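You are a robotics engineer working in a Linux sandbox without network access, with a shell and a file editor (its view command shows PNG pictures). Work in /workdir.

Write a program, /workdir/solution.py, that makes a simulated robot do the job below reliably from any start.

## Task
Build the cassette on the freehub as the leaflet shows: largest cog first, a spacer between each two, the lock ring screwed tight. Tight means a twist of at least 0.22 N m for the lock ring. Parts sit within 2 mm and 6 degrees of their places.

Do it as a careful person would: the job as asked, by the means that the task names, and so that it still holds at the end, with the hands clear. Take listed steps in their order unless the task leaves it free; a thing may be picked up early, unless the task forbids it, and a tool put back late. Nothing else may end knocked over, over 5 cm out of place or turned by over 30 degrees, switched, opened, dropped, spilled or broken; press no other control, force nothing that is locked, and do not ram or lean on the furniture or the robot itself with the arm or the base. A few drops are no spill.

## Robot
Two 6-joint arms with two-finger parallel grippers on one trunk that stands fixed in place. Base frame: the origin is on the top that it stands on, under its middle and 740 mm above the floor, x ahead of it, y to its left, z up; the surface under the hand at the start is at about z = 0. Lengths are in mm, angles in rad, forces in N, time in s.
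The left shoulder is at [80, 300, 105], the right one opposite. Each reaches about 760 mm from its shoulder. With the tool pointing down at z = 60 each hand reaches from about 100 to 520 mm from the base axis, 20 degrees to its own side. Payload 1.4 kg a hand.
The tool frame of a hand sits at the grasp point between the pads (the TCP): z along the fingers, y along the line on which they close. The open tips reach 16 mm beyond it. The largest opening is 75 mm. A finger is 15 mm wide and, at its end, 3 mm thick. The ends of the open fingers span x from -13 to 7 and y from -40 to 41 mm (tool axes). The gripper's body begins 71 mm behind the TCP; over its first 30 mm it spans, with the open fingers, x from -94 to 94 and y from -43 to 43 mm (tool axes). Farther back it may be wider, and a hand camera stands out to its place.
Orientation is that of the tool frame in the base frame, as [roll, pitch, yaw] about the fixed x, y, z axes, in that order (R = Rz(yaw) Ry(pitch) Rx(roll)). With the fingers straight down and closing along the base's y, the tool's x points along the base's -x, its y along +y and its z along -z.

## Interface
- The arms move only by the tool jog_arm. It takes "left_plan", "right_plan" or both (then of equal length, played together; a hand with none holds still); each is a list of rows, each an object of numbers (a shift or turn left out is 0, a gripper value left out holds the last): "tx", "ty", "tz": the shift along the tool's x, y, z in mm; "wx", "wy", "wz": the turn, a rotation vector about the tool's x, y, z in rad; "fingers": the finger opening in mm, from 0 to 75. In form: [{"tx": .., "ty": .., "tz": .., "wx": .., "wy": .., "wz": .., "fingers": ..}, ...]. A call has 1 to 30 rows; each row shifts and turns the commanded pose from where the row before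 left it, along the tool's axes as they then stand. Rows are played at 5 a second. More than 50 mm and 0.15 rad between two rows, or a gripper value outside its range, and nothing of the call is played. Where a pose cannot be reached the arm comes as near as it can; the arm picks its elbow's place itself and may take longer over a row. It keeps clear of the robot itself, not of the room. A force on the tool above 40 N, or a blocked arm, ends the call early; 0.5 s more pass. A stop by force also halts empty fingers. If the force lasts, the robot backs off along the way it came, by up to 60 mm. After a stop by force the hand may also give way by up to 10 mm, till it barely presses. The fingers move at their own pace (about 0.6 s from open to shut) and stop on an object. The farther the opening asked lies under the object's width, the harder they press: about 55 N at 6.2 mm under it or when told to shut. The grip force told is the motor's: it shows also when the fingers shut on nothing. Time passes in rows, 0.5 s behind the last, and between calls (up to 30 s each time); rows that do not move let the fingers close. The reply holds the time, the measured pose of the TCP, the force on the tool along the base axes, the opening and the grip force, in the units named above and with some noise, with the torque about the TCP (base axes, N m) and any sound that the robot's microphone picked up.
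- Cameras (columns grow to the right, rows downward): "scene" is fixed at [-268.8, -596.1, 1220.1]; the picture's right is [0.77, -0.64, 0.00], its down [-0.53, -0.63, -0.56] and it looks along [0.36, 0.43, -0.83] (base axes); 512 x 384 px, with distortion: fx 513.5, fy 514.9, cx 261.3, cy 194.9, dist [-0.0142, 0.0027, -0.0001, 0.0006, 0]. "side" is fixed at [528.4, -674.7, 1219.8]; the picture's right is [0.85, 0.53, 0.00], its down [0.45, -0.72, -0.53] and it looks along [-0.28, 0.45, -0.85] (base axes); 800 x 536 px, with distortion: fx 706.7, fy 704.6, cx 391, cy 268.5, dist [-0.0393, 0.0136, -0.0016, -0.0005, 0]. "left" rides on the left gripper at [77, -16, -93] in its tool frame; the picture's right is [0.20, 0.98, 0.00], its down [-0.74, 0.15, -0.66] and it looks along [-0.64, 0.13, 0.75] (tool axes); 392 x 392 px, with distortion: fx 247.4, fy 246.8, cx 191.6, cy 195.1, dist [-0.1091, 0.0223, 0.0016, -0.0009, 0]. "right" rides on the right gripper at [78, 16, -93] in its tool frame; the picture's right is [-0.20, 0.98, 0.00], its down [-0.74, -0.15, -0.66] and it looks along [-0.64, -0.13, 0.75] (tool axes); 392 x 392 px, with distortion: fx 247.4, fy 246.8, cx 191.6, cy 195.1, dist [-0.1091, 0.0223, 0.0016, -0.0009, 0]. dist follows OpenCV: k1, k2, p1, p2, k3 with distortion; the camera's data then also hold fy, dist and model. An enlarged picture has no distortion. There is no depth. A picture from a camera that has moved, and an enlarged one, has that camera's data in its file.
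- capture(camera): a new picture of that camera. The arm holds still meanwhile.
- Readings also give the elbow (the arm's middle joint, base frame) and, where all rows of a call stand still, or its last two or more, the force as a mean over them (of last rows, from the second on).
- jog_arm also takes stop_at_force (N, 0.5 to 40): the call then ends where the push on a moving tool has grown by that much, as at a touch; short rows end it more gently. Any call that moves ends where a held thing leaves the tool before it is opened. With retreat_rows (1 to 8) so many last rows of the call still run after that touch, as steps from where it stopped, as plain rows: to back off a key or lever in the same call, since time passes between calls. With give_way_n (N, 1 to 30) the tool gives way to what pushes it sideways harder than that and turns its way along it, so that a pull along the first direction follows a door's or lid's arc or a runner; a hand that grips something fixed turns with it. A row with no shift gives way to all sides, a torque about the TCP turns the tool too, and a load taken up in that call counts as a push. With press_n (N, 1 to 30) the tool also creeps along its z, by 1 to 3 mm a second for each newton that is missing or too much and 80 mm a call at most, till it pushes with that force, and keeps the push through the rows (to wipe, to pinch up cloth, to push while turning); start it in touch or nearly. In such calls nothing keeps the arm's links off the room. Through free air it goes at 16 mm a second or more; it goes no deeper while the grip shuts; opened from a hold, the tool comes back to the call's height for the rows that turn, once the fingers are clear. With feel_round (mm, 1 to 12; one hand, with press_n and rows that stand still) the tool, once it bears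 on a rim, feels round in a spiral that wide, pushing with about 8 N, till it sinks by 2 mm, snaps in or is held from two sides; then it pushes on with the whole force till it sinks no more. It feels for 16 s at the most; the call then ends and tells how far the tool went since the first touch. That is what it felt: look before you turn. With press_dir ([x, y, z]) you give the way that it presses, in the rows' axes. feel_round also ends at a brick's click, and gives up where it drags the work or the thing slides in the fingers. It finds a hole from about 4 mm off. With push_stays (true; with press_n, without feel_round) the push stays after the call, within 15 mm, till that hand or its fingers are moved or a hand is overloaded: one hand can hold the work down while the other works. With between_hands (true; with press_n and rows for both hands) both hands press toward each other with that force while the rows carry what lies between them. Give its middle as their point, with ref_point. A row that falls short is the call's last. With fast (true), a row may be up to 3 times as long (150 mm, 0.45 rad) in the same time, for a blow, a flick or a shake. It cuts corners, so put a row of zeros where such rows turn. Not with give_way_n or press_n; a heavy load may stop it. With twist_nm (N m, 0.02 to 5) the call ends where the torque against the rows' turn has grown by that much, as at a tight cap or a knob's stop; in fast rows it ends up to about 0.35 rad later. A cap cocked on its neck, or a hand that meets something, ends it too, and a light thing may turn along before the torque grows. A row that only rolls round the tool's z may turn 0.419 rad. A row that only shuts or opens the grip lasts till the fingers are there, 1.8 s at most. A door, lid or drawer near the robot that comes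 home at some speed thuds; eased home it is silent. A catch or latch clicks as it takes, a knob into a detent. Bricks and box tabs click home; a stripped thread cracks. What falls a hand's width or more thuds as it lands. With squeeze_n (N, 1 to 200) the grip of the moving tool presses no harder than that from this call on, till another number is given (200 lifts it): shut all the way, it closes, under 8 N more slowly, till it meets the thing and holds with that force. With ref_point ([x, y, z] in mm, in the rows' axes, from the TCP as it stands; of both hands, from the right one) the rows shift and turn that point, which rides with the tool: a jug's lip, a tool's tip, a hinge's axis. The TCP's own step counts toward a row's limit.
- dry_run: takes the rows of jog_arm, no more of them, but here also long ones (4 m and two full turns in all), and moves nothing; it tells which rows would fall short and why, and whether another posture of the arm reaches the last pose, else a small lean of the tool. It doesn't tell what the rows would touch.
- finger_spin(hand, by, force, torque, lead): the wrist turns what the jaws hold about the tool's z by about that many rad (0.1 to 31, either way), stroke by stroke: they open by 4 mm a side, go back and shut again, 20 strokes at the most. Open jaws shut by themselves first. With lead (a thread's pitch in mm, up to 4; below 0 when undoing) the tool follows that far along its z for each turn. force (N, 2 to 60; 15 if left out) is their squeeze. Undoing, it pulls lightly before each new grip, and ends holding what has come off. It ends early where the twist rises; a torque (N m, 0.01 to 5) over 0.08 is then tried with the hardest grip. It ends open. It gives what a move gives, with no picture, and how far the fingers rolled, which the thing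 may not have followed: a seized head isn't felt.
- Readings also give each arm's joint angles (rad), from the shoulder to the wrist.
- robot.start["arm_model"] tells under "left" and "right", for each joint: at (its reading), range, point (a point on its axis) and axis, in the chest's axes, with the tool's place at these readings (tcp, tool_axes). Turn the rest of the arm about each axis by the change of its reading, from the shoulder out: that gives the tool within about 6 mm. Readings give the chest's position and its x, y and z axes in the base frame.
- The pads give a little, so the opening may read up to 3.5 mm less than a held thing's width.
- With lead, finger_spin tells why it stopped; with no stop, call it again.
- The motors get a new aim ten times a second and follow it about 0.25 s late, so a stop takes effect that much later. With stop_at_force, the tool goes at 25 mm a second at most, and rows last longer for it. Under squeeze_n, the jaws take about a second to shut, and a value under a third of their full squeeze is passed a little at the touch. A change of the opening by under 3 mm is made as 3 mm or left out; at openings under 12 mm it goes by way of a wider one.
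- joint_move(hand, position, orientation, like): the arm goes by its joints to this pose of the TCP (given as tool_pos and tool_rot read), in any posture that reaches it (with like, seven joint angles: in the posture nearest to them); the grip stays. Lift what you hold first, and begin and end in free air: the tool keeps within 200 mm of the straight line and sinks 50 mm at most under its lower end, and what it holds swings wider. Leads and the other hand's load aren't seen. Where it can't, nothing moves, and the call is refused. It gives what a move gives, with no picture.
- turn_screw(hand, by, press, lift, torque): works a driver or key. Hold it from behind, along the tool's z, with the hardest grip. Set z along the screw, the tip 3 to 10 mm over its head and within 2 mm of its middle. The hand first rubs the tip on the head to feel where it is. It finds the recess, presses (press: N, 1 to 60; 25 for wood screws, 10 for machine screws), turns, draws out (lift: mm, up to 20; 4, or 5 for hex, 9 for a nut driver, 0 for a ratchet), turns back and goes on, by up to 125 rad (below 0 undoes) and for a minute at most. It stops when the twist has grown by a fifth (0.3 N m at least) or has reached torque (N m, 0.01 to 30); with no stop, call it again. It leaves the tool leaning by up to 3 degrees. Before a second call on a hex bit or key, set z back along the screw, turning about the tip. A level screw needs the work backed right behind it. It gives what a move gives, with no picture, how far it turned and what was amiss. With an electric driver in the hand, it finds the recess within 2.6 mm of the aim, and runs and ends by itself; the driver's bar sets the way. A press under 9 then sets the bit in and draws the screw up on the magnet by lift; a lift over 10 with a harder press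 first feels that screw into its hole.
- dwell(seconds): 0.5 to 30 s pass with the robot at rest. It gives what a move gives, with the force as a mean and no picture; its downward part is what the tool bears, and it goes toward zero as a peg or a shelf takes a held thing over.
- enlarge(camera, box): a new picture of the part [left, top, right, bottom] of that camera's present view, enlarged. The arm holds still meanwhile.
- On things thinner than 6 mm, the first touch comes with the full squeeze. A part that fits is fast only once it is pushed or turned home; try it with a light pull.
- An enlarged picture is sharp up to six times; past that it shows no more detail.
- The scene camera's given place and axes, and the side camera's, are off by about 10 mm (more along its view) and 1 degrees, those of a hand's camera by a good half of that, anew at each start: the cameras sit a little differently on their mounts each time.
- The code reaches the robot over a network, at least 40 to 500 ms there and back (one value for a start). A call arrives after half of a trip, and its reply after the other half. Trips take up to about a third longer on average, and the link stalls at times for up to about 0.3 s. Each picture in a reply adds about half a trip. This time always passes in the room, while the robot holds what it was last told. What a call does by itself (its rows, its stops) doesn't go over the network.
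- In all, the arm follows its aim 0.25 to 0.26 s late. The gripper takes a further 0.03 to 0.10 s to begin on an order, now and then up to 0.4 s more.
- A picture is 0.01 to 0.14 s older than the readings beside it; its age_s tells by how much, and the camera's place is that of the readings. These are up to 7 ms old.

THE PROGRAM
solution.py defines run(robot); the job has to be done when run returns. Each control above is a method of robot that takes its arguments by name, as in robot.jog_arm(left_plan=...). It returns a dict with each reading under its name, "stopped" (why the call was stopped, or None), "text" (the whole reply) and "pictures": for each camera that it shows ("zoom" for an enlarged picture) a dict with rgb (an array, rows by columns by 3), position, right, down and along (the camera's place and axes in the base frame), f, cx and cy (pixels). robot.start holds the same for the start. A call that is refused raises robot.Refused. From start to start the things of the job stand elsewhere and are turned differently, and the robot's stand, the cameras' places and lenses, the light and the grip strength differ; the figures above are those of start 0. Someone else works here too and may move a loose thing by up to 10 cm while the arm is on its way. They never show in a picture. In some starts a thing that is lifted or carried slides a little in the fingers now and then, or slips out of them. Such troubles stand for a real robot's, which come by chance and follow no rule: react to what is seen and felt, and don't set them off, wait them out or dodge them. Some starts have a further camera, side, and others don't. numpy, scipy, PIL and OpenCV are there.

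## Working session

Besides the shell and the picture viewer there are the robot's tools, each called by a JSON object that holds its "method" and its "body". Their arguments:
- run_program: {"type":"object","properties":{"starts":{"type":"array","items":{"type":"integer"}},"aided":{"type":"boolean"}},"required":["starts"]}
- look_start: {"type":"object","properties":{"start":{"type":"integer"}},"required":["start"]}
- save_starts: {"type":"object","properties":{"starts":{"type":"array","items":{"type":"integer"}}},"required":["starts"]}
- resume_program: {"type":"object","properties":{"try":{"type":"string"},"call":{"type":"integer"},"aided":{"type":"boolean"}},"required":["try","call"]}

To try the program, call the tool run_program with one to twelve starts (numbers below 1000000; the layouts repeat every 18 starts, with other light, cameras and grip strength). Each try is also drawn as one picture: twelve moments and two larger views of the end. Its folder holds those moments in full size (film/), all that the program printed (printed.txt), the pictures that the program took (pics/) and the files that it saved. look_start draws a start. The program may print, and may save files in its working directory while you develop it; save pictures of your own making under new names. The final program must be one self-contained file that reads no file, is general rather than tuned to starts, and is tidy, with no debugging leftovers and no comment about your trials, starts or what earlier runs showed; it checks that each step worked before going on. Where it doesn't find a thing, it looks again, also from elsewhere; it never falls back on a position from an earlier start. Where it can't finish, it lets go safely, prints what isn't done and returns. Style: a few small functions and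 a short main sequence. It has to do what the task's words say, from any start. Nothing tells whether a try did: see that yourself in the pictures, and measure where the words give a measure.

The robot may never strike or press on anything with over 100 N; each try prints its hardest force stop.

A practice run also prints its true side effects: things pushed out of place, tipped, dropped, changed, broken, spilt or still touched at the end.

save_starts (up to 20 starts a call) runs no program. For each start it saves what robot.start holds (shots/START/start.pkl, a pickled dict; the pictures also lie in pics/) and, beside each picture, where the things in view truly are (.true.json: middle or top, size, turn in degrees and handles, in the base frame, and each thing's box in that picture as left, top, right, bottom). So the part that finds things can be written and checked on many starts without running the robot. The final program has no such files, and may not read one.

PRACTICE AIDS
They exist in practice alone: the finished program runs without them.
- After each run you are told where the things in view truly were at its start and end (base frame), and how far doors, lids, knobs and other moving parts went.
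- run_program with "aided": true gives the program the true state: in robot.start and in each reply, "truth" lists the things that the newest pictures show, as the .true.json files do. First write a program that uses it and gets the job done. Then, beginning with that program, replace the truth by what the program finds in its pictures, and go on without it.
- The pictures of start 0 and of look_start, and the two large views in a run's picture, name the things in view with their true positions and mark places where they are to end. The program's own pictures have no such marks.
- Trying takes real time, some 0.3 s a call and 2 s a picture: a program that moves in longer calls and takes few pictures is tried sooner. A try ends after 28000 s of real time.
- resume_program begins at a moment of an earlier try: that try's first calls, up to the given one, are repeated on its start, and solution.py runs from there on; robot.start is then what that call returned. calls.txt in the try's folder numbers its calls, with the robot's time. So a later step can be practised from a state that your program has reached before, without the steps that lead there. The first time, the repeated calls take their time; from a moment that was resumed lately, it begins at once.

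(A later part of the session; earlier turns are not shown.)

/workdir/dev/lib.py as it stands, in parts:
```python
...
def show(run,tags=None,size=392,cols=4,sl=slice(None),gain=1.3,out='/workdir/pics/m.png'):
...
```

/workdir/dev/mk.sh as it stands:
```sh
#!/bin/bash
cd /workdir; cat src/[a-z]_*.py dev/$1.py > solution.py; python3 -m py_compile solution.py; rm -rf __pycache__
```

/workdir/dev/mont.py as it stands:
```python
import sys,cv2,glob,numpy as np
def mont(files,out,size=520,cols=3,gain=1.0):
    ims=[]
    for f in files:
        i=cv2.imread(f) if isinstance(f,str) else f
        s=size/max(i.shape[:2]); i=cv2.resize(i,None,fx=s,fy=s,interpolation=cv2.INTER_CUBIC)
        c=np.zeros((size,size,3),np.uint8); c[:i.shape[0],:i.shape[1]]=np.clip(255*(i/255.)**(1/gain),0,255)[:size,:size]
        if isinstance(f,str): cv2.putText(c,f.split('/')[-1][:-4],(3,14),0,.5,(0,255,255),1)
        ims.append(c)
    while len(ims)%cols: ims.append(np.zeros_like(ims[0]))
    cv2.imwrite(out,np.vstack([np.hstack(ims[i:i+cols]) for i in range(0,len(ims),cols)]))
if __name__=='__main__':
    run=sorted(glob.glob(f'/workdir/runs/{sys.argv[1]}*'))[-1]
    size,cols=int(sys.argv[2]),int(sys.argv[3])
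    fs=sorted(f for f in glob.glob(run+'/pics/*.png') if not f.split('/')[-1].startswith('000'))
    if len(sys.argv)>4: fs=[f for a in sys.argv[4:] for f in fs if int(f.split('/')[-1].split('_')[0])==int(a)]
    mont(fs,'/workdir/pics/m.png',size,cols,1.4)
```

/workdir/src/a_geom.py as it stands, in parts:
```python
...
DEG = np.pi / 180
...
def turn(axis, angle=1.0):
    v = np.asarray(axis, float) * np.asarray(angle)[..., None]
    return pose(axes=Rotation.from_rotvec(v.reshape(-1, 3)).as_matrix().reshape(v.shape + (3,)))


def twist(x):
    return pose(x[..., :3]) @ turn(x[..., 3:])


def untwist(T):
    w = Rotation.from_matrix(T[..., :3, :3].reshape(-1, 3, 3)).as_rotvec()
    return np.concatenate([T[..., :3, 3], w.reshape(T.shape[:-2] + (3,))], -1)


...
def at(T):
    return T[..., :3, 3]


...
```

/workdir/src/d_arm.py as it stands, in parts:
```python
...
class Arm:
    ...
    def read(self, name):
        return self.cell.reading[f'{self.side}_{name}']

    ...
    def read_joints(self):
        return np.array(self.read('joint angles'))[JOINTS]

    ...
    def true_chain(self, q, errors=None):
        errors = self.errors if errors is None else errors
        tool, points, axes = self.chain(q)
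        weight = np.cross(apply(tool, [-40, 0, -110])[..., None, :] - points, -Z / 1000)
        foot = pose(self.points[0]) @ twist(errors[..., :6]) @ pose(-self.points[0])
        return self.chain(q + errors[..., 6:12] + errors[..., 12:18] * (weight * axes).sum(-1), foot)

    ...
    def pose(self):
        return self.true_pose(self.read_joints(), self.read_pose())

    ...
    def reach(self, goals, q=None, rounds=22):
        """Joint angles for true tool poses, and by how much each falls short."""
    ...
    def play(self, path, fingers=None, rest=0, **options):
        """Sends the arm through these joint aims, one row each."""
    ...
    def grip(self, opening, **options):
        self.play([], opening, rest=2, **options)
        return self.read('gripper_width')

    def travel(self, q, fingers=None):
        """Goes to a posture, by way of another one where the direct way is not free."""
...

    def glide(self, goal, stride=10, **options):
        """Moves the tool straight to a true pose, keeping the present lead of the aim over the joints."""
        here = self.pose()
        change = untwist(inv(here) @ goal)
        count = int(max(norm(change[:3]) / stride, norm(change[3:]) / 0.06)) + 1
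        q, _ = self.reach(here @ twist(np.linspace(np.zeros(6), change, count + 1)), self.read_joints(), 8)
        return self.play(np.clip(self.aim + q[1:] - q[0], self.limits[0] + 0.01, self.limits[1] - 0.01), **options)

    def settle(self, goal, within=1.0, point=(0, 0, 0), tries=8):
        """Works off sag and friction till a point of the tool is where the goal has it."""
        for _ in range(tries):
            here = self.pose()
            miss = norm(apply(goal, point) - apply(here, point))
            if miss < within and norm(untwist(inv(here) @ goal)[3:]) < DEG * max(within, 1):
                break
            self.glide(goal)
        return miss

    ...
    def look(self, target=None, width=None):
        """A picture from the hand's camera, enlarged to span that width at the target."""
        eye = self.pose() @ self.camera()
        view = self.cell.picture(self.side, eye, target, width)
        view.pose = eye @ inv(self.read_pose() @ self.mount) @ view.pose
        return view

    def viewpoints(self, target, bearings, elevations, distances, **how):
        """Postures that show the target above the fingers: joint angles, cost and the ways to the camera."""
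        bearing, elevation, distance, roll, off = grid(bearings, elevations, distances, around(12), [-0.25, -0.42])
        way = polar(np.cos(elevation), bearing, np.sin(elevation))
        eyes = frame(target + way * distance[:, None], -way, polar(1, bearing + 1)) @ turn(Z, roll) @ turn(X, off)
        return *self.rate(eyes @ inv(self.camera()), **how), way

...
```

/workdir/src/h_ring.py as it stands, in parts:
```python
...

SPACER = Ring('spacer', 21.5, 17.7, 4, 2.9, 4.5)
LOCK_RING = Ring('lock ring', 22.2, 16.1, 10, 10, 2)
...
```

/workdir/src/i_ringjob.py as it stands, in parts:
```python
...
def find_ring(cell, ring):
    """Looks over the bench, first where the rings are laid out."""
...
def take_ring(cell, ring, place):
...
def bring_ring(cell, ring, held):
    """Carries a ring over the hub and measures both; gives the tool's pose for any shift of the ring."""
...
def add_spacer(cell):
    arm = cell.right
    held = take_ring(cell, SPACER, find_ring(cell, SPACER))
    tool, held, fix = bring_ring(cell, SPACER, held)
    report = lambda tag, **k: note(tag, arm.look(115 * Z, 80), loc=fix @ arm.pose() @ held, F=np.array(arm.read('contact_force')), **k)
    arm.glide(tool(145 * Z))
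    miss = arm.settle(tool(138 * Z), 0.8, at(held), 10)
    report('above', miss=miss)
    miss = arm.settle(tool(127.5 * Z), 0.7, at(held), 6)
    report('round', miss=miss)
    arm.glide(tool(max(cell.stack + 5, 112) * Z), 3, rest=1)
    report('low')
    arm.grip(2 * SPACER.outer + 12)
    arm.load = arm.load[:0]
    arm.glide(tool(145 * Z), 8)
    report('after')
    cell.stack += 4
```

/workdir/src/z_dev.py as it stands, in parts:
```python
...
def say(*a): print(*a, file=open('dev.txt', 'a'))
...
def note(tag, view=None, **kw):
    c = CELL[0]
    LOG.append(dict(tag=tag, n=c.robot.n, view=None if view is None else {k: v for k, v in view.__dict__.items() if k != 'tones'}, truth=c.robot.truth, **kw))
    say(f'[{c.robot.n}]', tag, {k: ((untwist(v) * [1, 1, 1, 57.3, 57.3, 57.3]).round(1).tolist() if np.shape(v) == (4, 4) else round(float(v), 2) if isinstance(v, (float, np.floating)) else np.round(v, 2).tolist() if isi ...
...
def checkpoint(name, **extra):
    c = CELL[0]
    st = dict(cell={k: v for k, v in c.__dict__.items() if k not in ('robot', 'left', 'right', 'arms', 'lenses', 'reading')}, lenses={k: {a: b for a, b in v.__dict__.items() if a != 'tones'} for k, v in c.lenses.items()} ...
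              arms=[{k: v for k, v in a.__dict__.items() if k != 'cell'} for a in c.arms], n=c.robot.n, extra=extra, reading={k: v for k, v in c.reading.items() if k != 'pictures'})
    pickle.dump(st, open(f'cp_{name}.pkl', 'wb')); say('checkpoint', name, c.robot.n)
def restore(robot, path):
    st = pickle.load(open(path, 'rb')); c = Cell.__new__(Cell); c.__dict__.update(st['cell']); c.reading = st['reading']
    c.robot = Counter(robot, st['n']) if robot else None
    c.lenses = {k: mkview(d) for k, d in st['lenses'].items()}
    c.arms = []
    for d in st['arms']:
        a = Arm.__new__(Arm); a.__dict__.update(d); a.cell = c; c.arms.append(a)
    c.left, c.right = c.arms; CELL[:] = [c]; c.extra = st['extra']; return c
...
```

View /workdir/pics/m.png

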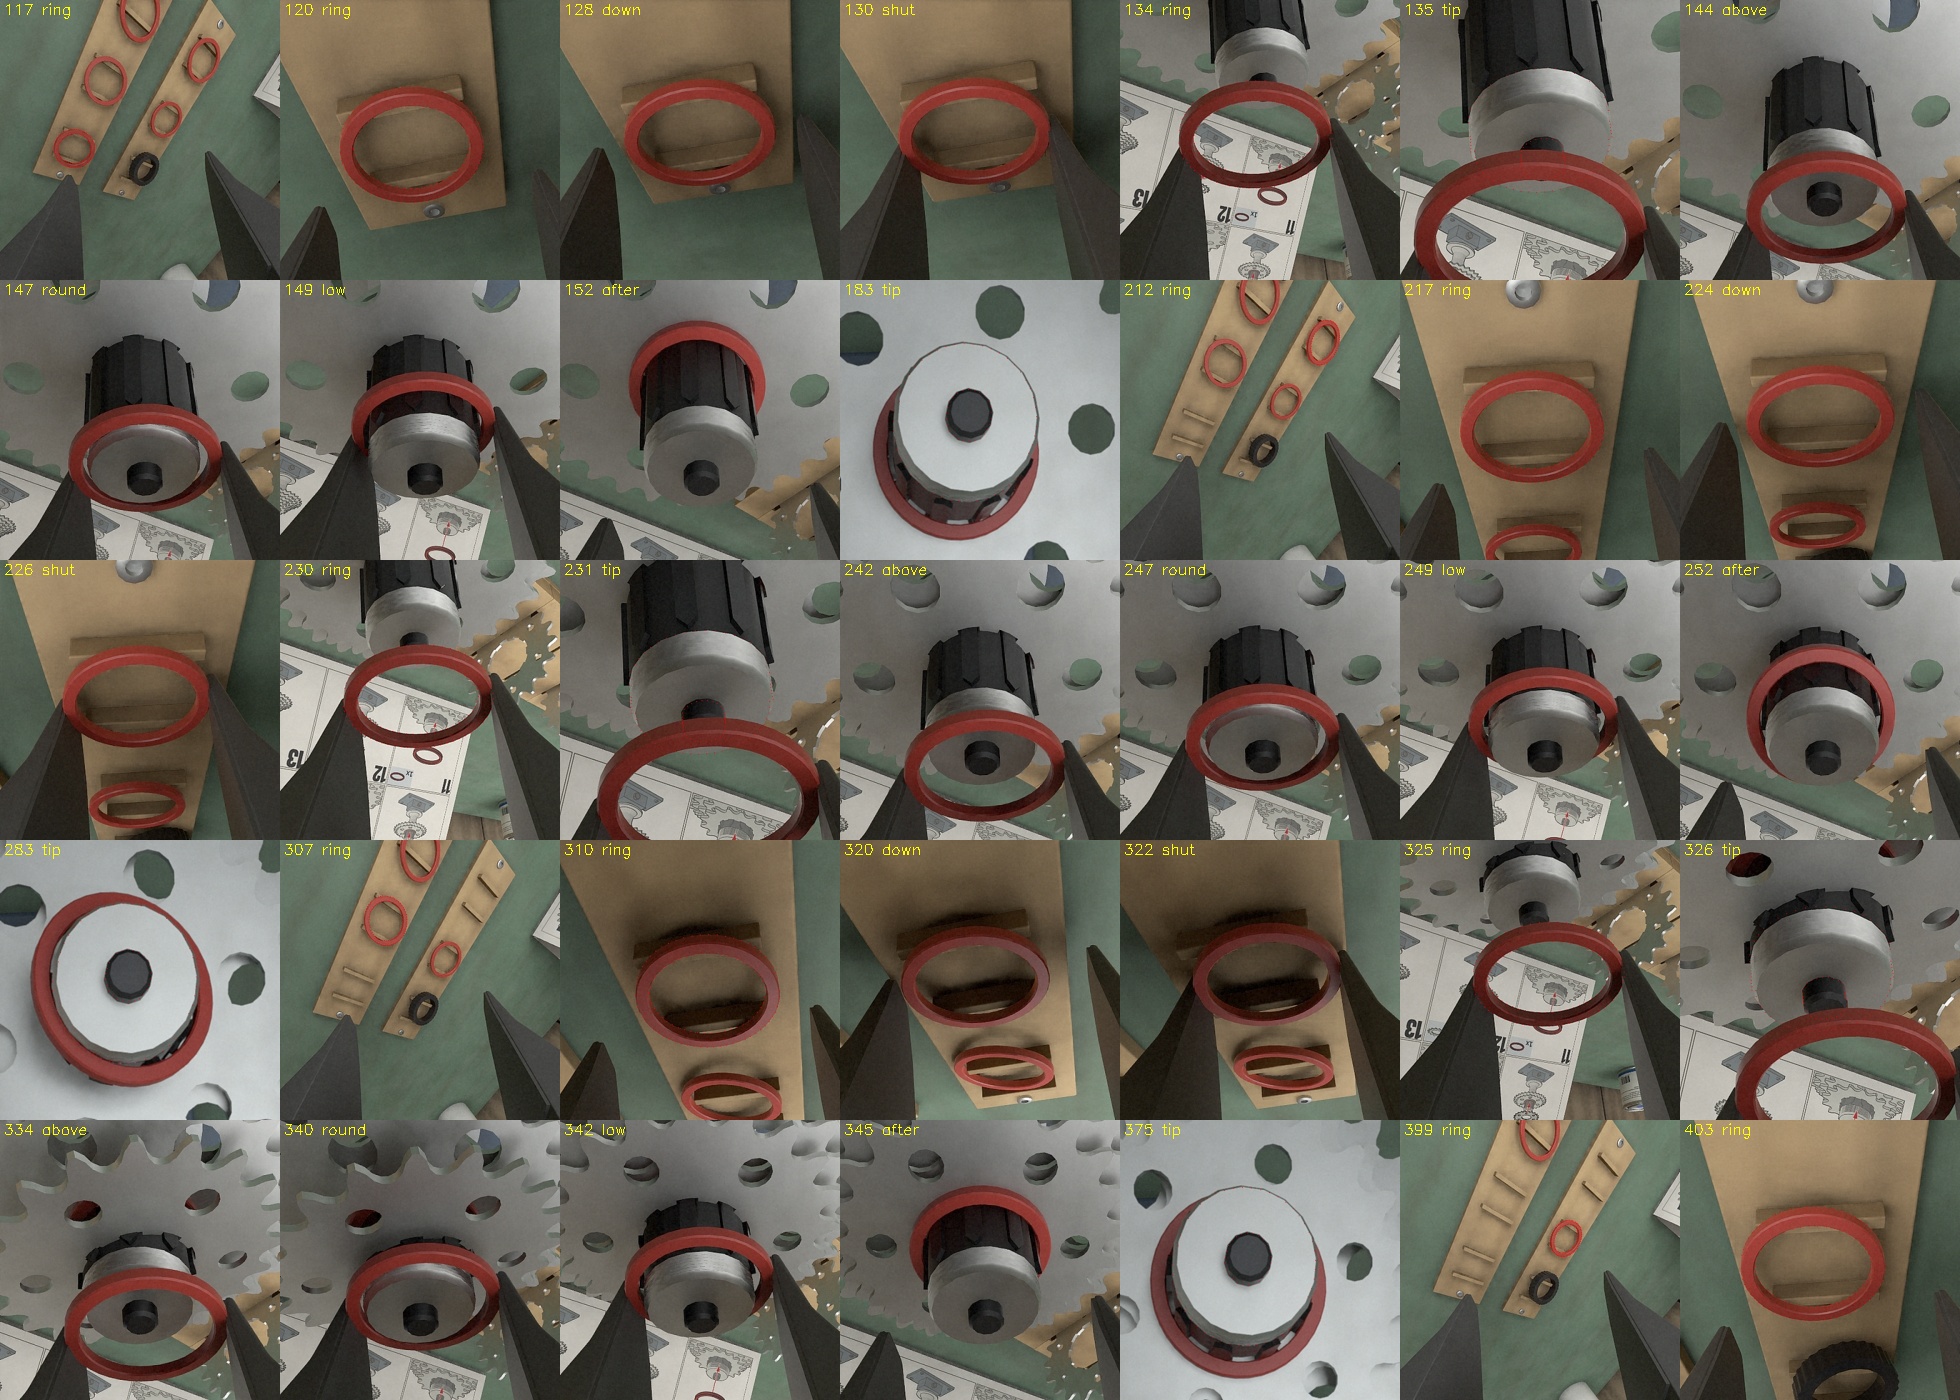

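```bash
cd /workdir; python3 - <<'EOF'
p='/workdir/src/d_arm.py'; s=open(p).read()
a=s.index('    def glide('); b=s.index('    def settle(')
s=s[:a]+'''    def follow(self, poses, **options):
        """Takes the tool through true poses from the first on, keeping the present lead of the aim over the joints."""
        q, _ = self.reach(poses, self.read_joints(), 14)
        return self.play(np.clip(self.aim + q[1:] - q[0], self.limits[0] + 0.01, self.limits[1] - 0.01), **options)

    def glide(self, goal, stride=10, **options):
        """Moves the tool straight to a true pose."""
        here = self.pose()
        change = untwist(inv(here) @ goal)
        count = int(max(norm(change[:3]) / stride, norm(change[3:]) / 0.06)) + 1
        return self.follow(here @ twist(np.linspace(np.zeros(6), change, count + 1)), **options)

'''+s[b:]
open(p,'w').write(s)
p='/workdir/src/i_ringjob.py'; s=open(p).read()
s=s.replace("    cell.stack += 4\n","    cell.stack += SPACER.height\n"); open(p,'w').write(s)
p='/workdir/src/h_ring.py'; s=open(p).read()
s=s.replace("21.5, 17.7, 4, 2.9","21.5, 17.7, 3.6, 2.9"); open(p,'w').write(s)
EOF
cat > dev/x8.py <<'EOF'
def experiment(robot):
    c=restore(robot,'/workdir/runs/017_start15/cp_cog14.pkl'); L,R=c.arms; c.stack=122; c.rack=0
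    q,cost,way=L.viewpoints(128*Z,np.arange(60,130,10)*DEG,np.array([8,14])*DEG,[190],opening=25); L.travel(q[cost.argmin()]); say(cost.min())
    note('side',L.look(125*Z,70))
    held=take_ring(c,LOCK_RING,find_ring(c,LOCK_RING))
    tool,held,fix=bring_ring(c,LOCK_RING,held)
    def report(tag,**k):
        note(tag,L.look(130*Z,70),loc=fix@R.pose()@held,aim=at(fix@R.true_chain(R.aim)[0]@held),F=np.array(R.read('contact_force')),M=np.array(R.read('wrist_torque')),w=R.read('gripper_width'),**k)
    R.glide(tool(148*Z)); miss=R.settle(tool(141*Z),.7,at(held),10); report('above',miss=miss); note('own',R.look(130*Z,70))
    checkpoint('lockabove',held=held,fix=fix,tool0=tool(0*Z))
    R.glide(tool(134*Z),2,rest=2); report('down1')
    R.glide(tool(130*Z),2,rest=2); report('down2'); note('own',R.look(130*Z,70))
    def swing(a,**o):
        n=int(abs(a)/.08)+1; return R.follow(inv(fix)@turn(Z,np.linspace(0,a,n+1))@fix@R.pose(),rest=2,**o)
    swing(45*DEG); report('ccw')
    for k in range(3): swing(-30*DEG); report('cw'); say(c.reading['text'][-200:].split('\n')[-1])
    R.grip(56); report('open')
    for k in range(4):
        swing(90*DEG); z=at(fix@R.pose()@held)[2]; R.grip(0); report('regrip'); swing(-90*DEG,twist_nm=.4); report('cw'); R.grip(56)
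    report('open')
EOF
dev/mk.sh x8
```

```text
(no output)
```

{"method": "resume_program", "body": {"try": "017_start15", "call": 563}}

```text
start 15: the program ran to its end; ended at 1032 s after 72 calls; force stops 0; side effects: cs lockring is still touched; picture: runs/018_start15/film.png
truly, at the start (base frame, mm): twenty-eight tooth cog middle [340.0, 293.0, 65.0], turned 90.0 degrees; cog spacer middle [273.0, -210.0, 14.0], turned -94.0 degrees; twenty-four tooth cog middle [340.0, 193.0, 57.0], turned 90.0 degrees; cog spacer middle [270.0, -275.0, 17.0], turned -90.0 degrees; twenty-one tooth cog middle [340.0, 393.0, 50.0], turned 90.0 degrees; cog spacer middle [270.0, -350.0, 17.0], turned -90.0 degrees; eighteen tooth cog middle [339.0, 145.0, 44.0], turned 0.0 degrees; cog spacer middle [360.0, -201.0, 17.0], turned -87.0 degrees; sixteen tooth cog middle [339.0, 245.0, 40.0], turned 0.0 degrees; cog spacer middle [357.0, -275.0, 17.0], turned -89.0 degrees; fourteen tooth cog middle [338.0, 345.0, 36.0], turned 0.0 degrees; lock ring middle [366.0, -341.0, 18.0], turned -92.0 degrees; leaflet middle [557.0, 37.0, 133.0], turned -85.0 degrees; enamel mug middle [630.0, -580.0, 40.0], turned -76.0 degrees; small enamel tin middle [630.0, 580.0, 36.0], turned -110.0 degrees
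truly, at the end (base frame, mm): twenty-eight tooth cog middle [290.0, 0.0, 93.0], turned -172.0 degrees; cog spacer middle [290.0, 0.0, 118.0], turned -134.0 degrees; twenty-four tooth cog middle [289.0, 0.0, 99.0], turned -168.0 degrees; cog spacer middle [289.0, 0.0, 107.0], turned -132.0 degrees; twenty-one tooth cog middle [289.0, 0.0, 104.0], turned -170.0 degrees; cog spacer middle [290.0, 0.0, 96.0], turned 54.0 degrees; eighteen tooth cog middle [290.0, 0.0, 110.0], turned -169.0 degrees; sixteen tooth cog middle [290.0, 0.0, 115.0], turned -173.0 degrees; cog spacer middle [290.0, 0.0, 112.0], turned 43.0 degrees; fourteen tooth cog middle [290.0, 0.0, 121.0], turned -174.0 degrees; lock ring middle [290.0, 0.0, 132.0], turned 5.0 degrees; leaflet middle [557.0, 37.0, 133.0], turned -85.0 degrees
```

```bash
cd /workdir; cat runs/018_start15/dev.txt | tr -d "'" | cut -c1-220; cat runs/018_start15/printed.txt; cd dev; python3 -c "
from lib import *
show('018',size=280,cols=7,gain=1.5,sl=slice(0,28))"
```

```text
0.000403438842705784
[565] side {}
[567] ring {T: [76.3, -341.0, 17.3, -8.5, 11.3, -0.3], score: 0.68, share: 0.93}
[567] choice {way: 260.0, pitch: 18.0, cost: 590.51}
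[570] ring {T: [72.8, -338.3, 19.4, -9.2, 11.9, -0.3], off: [-3.9, 2.4, 1.8, -0.7, 0.7, -0.0], score: 0.66, share: 0.71}
[577] down {miss: 3.52, off: [-1.2, 0.8, -2.8, -0.0, 0.5, -0.1]}
[579] shut {w: 43.4}
[582] ring {T: [0.2, 1.8, 155.9, 10.2, -4.0, -25.1], off: [-1.7, 2.2, -0.1, 3.0, -0.4, 0.3], score: 0.63, share: 0.74}
[583] tip {T: [0.0, 2.2, 70.9, -0.0, -0.0, -0.0], share: 0.35}
[594] above {loc: [0.2, 0.3, 140.7, -0.1, -0.1, 0.7], aim: [5.37, -13.84, 126.99], F: [-2.7, -1.2, 1.5], M: [0.22, -0.15, 0.12], w: 43.4, miss: 0.5}
[595] own {}
checkpoint lockabove 595
[597] down1 {loc: [0.7, -1.1, 134.5, -0.5, -0.2, 0.6], aim: [4.94, -14.33, 120.31], F: [-0.8, 0.4, 4.8], M: [0.31, -0.19, 0.19], w: 43.4}
[599] down2 {loc: [2.1, 0.3, 131.3, 0.0, -0.4, 0.4], aim: [4.13, -13.42, 115.64], F: [-0.7, 1.7, 7.8], M: [0.3, -0.1, 0.16], w: 43.4}
[600] own {}
[602] ccw {loc: [-0.7, 8.3, 130.6, 3.1, 1.3, 35.3], aim: [3.37, -12.39, 115.93], F: [-1.8, 2.6, 3.6], M: [0.08, 0.64, -1.36], w: 43.1}
[604] cw {loc: [3.6, 8.1, 130.4, 3.0, 0.0, 15.3], aim: [6.59, -16.88, 115.6], F: [0.9, 2.3, 7.8], M: [0.46, 0.47, 0.19], w: 43.1}
head pan, tilt: [0.049, 0.937]
[606] cw {loc: [8.1, 5.1, 130.7, 2.8, -1.4, -15.5], aim: [10.13, -19.81, 115.72], F: [0.4, 2.8, 6.9], M: [0.42, 0.5, 0.08], w: 43.1}
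head pan, tilt: [0.049, 0.937]
[608] cw {loc: [10.2, 0.7, 130.4, 2.7, -3.3, -45.1], aim: [11.61, -24.78, 116.75], F: [-1.4, 1.5, 3.2], M: [0.15, 0.11, 0.08], w: 43.1}
head pan, tilt: [0.049, 0.937]
[610] open {loc: [11.3, -4.8, 125.2, 0.8, -3.9, -45.8], aim: [11.61, -24.78, 116.75], F: [-0.7, 0.0, 1.7], M: [0.15, 0.04, 0.01], w: 56.1}
[613] regrip {loc: [26.2, -0.7, 125.9, -0.7, -5.8, 43.2], aim: [5.68, -7.81, 115.38], F: [2.2, 0.0, 4.0], M: [0.08, -0.02, -0.02], w: 0.0}
[615] cw {loc: [8.6, -23.6, 124.6, -3.8, -4.2, -28.1], aim: [-20.29, -33.68, 118.15], F: [3.3, 1.2, 4.6], M: [0.03, -0.03, 0.04], w: 0.0}
[619] regrip {loc: [25.9, -9.5, 126.5, -4.5, -3.9, 38.5], aim: [2.52, 12.83, 114.51], F: [3.3, -5.5, 0.9], M: [0.25, 0.03, 0.05], w: 0.0}
[621] cw {loc: [17.5, -15.2, 126.0, -4.0, -2.5, -11.5], aim: [-34.45, -6.76, 117.97], F: [5.7, -0.6, 6.1], M: [0.05, -0.01, 0.02], w: 0.0}
[625] regrip {loc: [11.5, -20.7, 126.7, -5.2, -1.9, -11.8], aim: [-51.4, 21.73, 118.99], F: [3.1, -2.5, 4.1], M: [-0.02, -0.11, -0.03], w: 0.0}
[627] cw {loc: [11.5, -20.7, 126.7, -5.2, -1.9, -11.8], aim: [-104.28, 48.34, 135.28], F: [3.7, -3.3, 3.8], M: [0.01, -0.11, -0.04], w: 0.0}
[631] regrip {loc: [8.1, -23.4, 126.6, -5.7, -1.1, -12.1], aim: [-119.06, 66.92, 134.29], F: [3.4, -3.8, 4.5], M: [0.0, -0.11, -0.02], w: 0.0}
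[633] cw {loc: [8.0, -23.4, 126.6, -5.7, -1.1, -12.1], aim: [-153.11, 122.78, 155.47], F: [3.6, -2.1, 4.6], M: [-0.03, -0.06, -0.04], w: 0.0}
[635] open {loc: [25.5, -43.7, 131.5, -8.9, -4.5, -14.2], aim: [-153.11, 122.78, 155.47], F: [8.1, -8.7, 5.7], M: [0.13, 0.03, -0.14], w: 54.9}
```

View /workdir/pics/m.png

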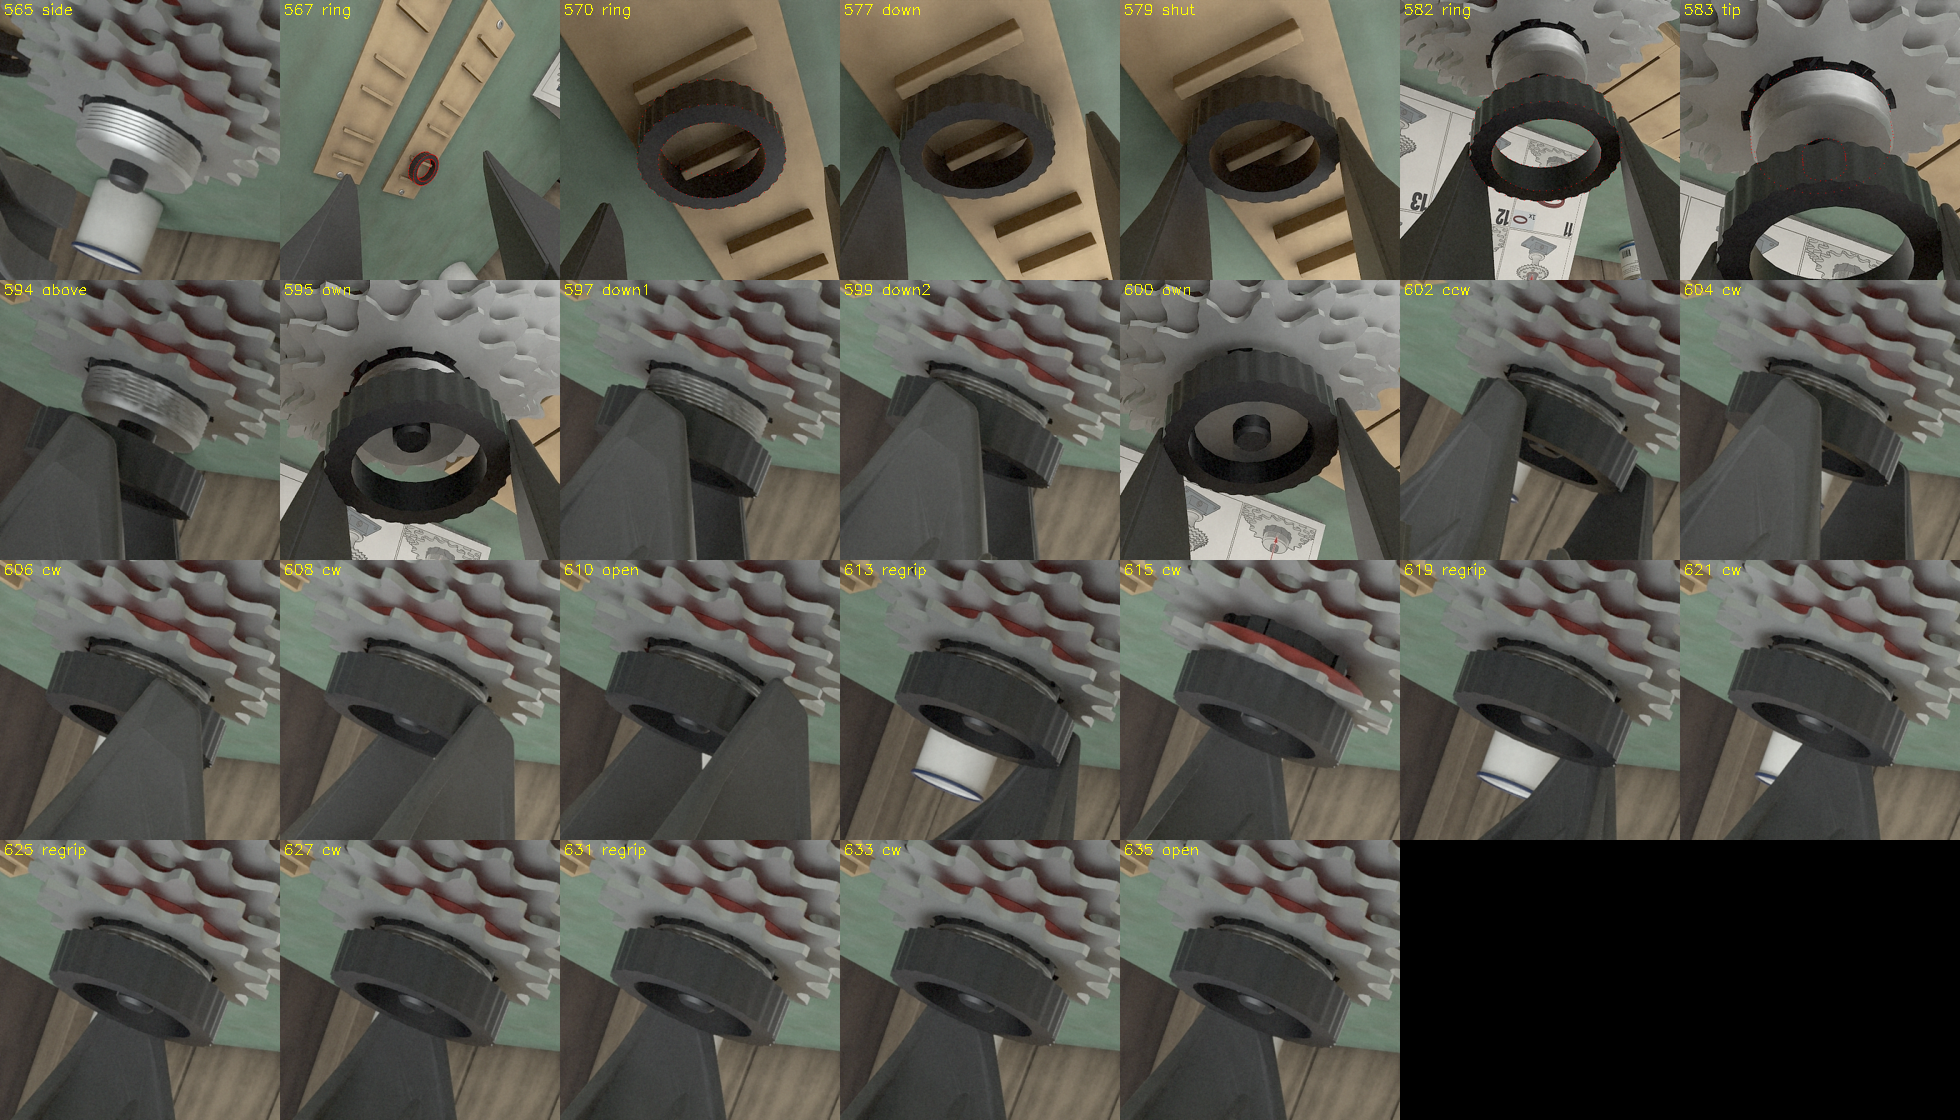

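```bash
cd /workdir; ls; ls src dev runs; wc -l src/*; cat dev/mk.sh
```

```text
dev
pics
runs
shots
solution.py
src
start0
dev:
arm.pkl
base0.py
base1.py
cal.pkl
cog.pkl
e1.py
e2.py
e3.py
e4.py
e5.py
e6.py
fits.pkl
kin.py
lib.py
mk.sh
mont.py
multi.pkl
multi2.pkl
t1.py
t10.py
t2.py
t3.py
t4.py
t5.py
t6.py
t7.py
t8.py
t9.py
u1.py
u2.py
u3.py
u4.py
u5.py
u6.py
u7.py
u8.py
u9.py
v1.py
v2.py
v3.py
v4.py
v5.py
v6.py
v7.py
v8.py
vis0.py
x1.py
x2.py
x3.py
x4.py
x5.py
x6.py
x7.py
x8.py

runs:
002_start15
003_start15
004_start15
005_start15
006_start15
007_start15
008_start0
008_start14
008_start17
008_start6
009_start15
009_start6
010_start0
010_start14
010_start15
011_start14
011_start15
012_start15
013_start15
014_start15
015_start15
016_start15
017_start15
018_start15

src:
a_geom.py
b_view.py
c_hub.py
d_arm.py
e_cal.py
f_cog.py
g_cogjob.py
h_ring.py
i_ringjob.py
z_dev.py
   90 src/a_geom.py
  133 src/b_view.py
   81 src/c_hub.py
  259 src/d_arm.py
   88 src/e_cal.py
   75 src/f_cog.py
  150 src/g_cogjob.py
   67 src/h_ring.py
   97 src/i_ringjob.py
   39 src/z_dev.py
 1079 total
#!/bin/bash
cd /workdir; cat src/[a-z]_*.py dev/$1.py > solution.py; python3 -m py_compile solution.py; rm -rf __pycache__
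```

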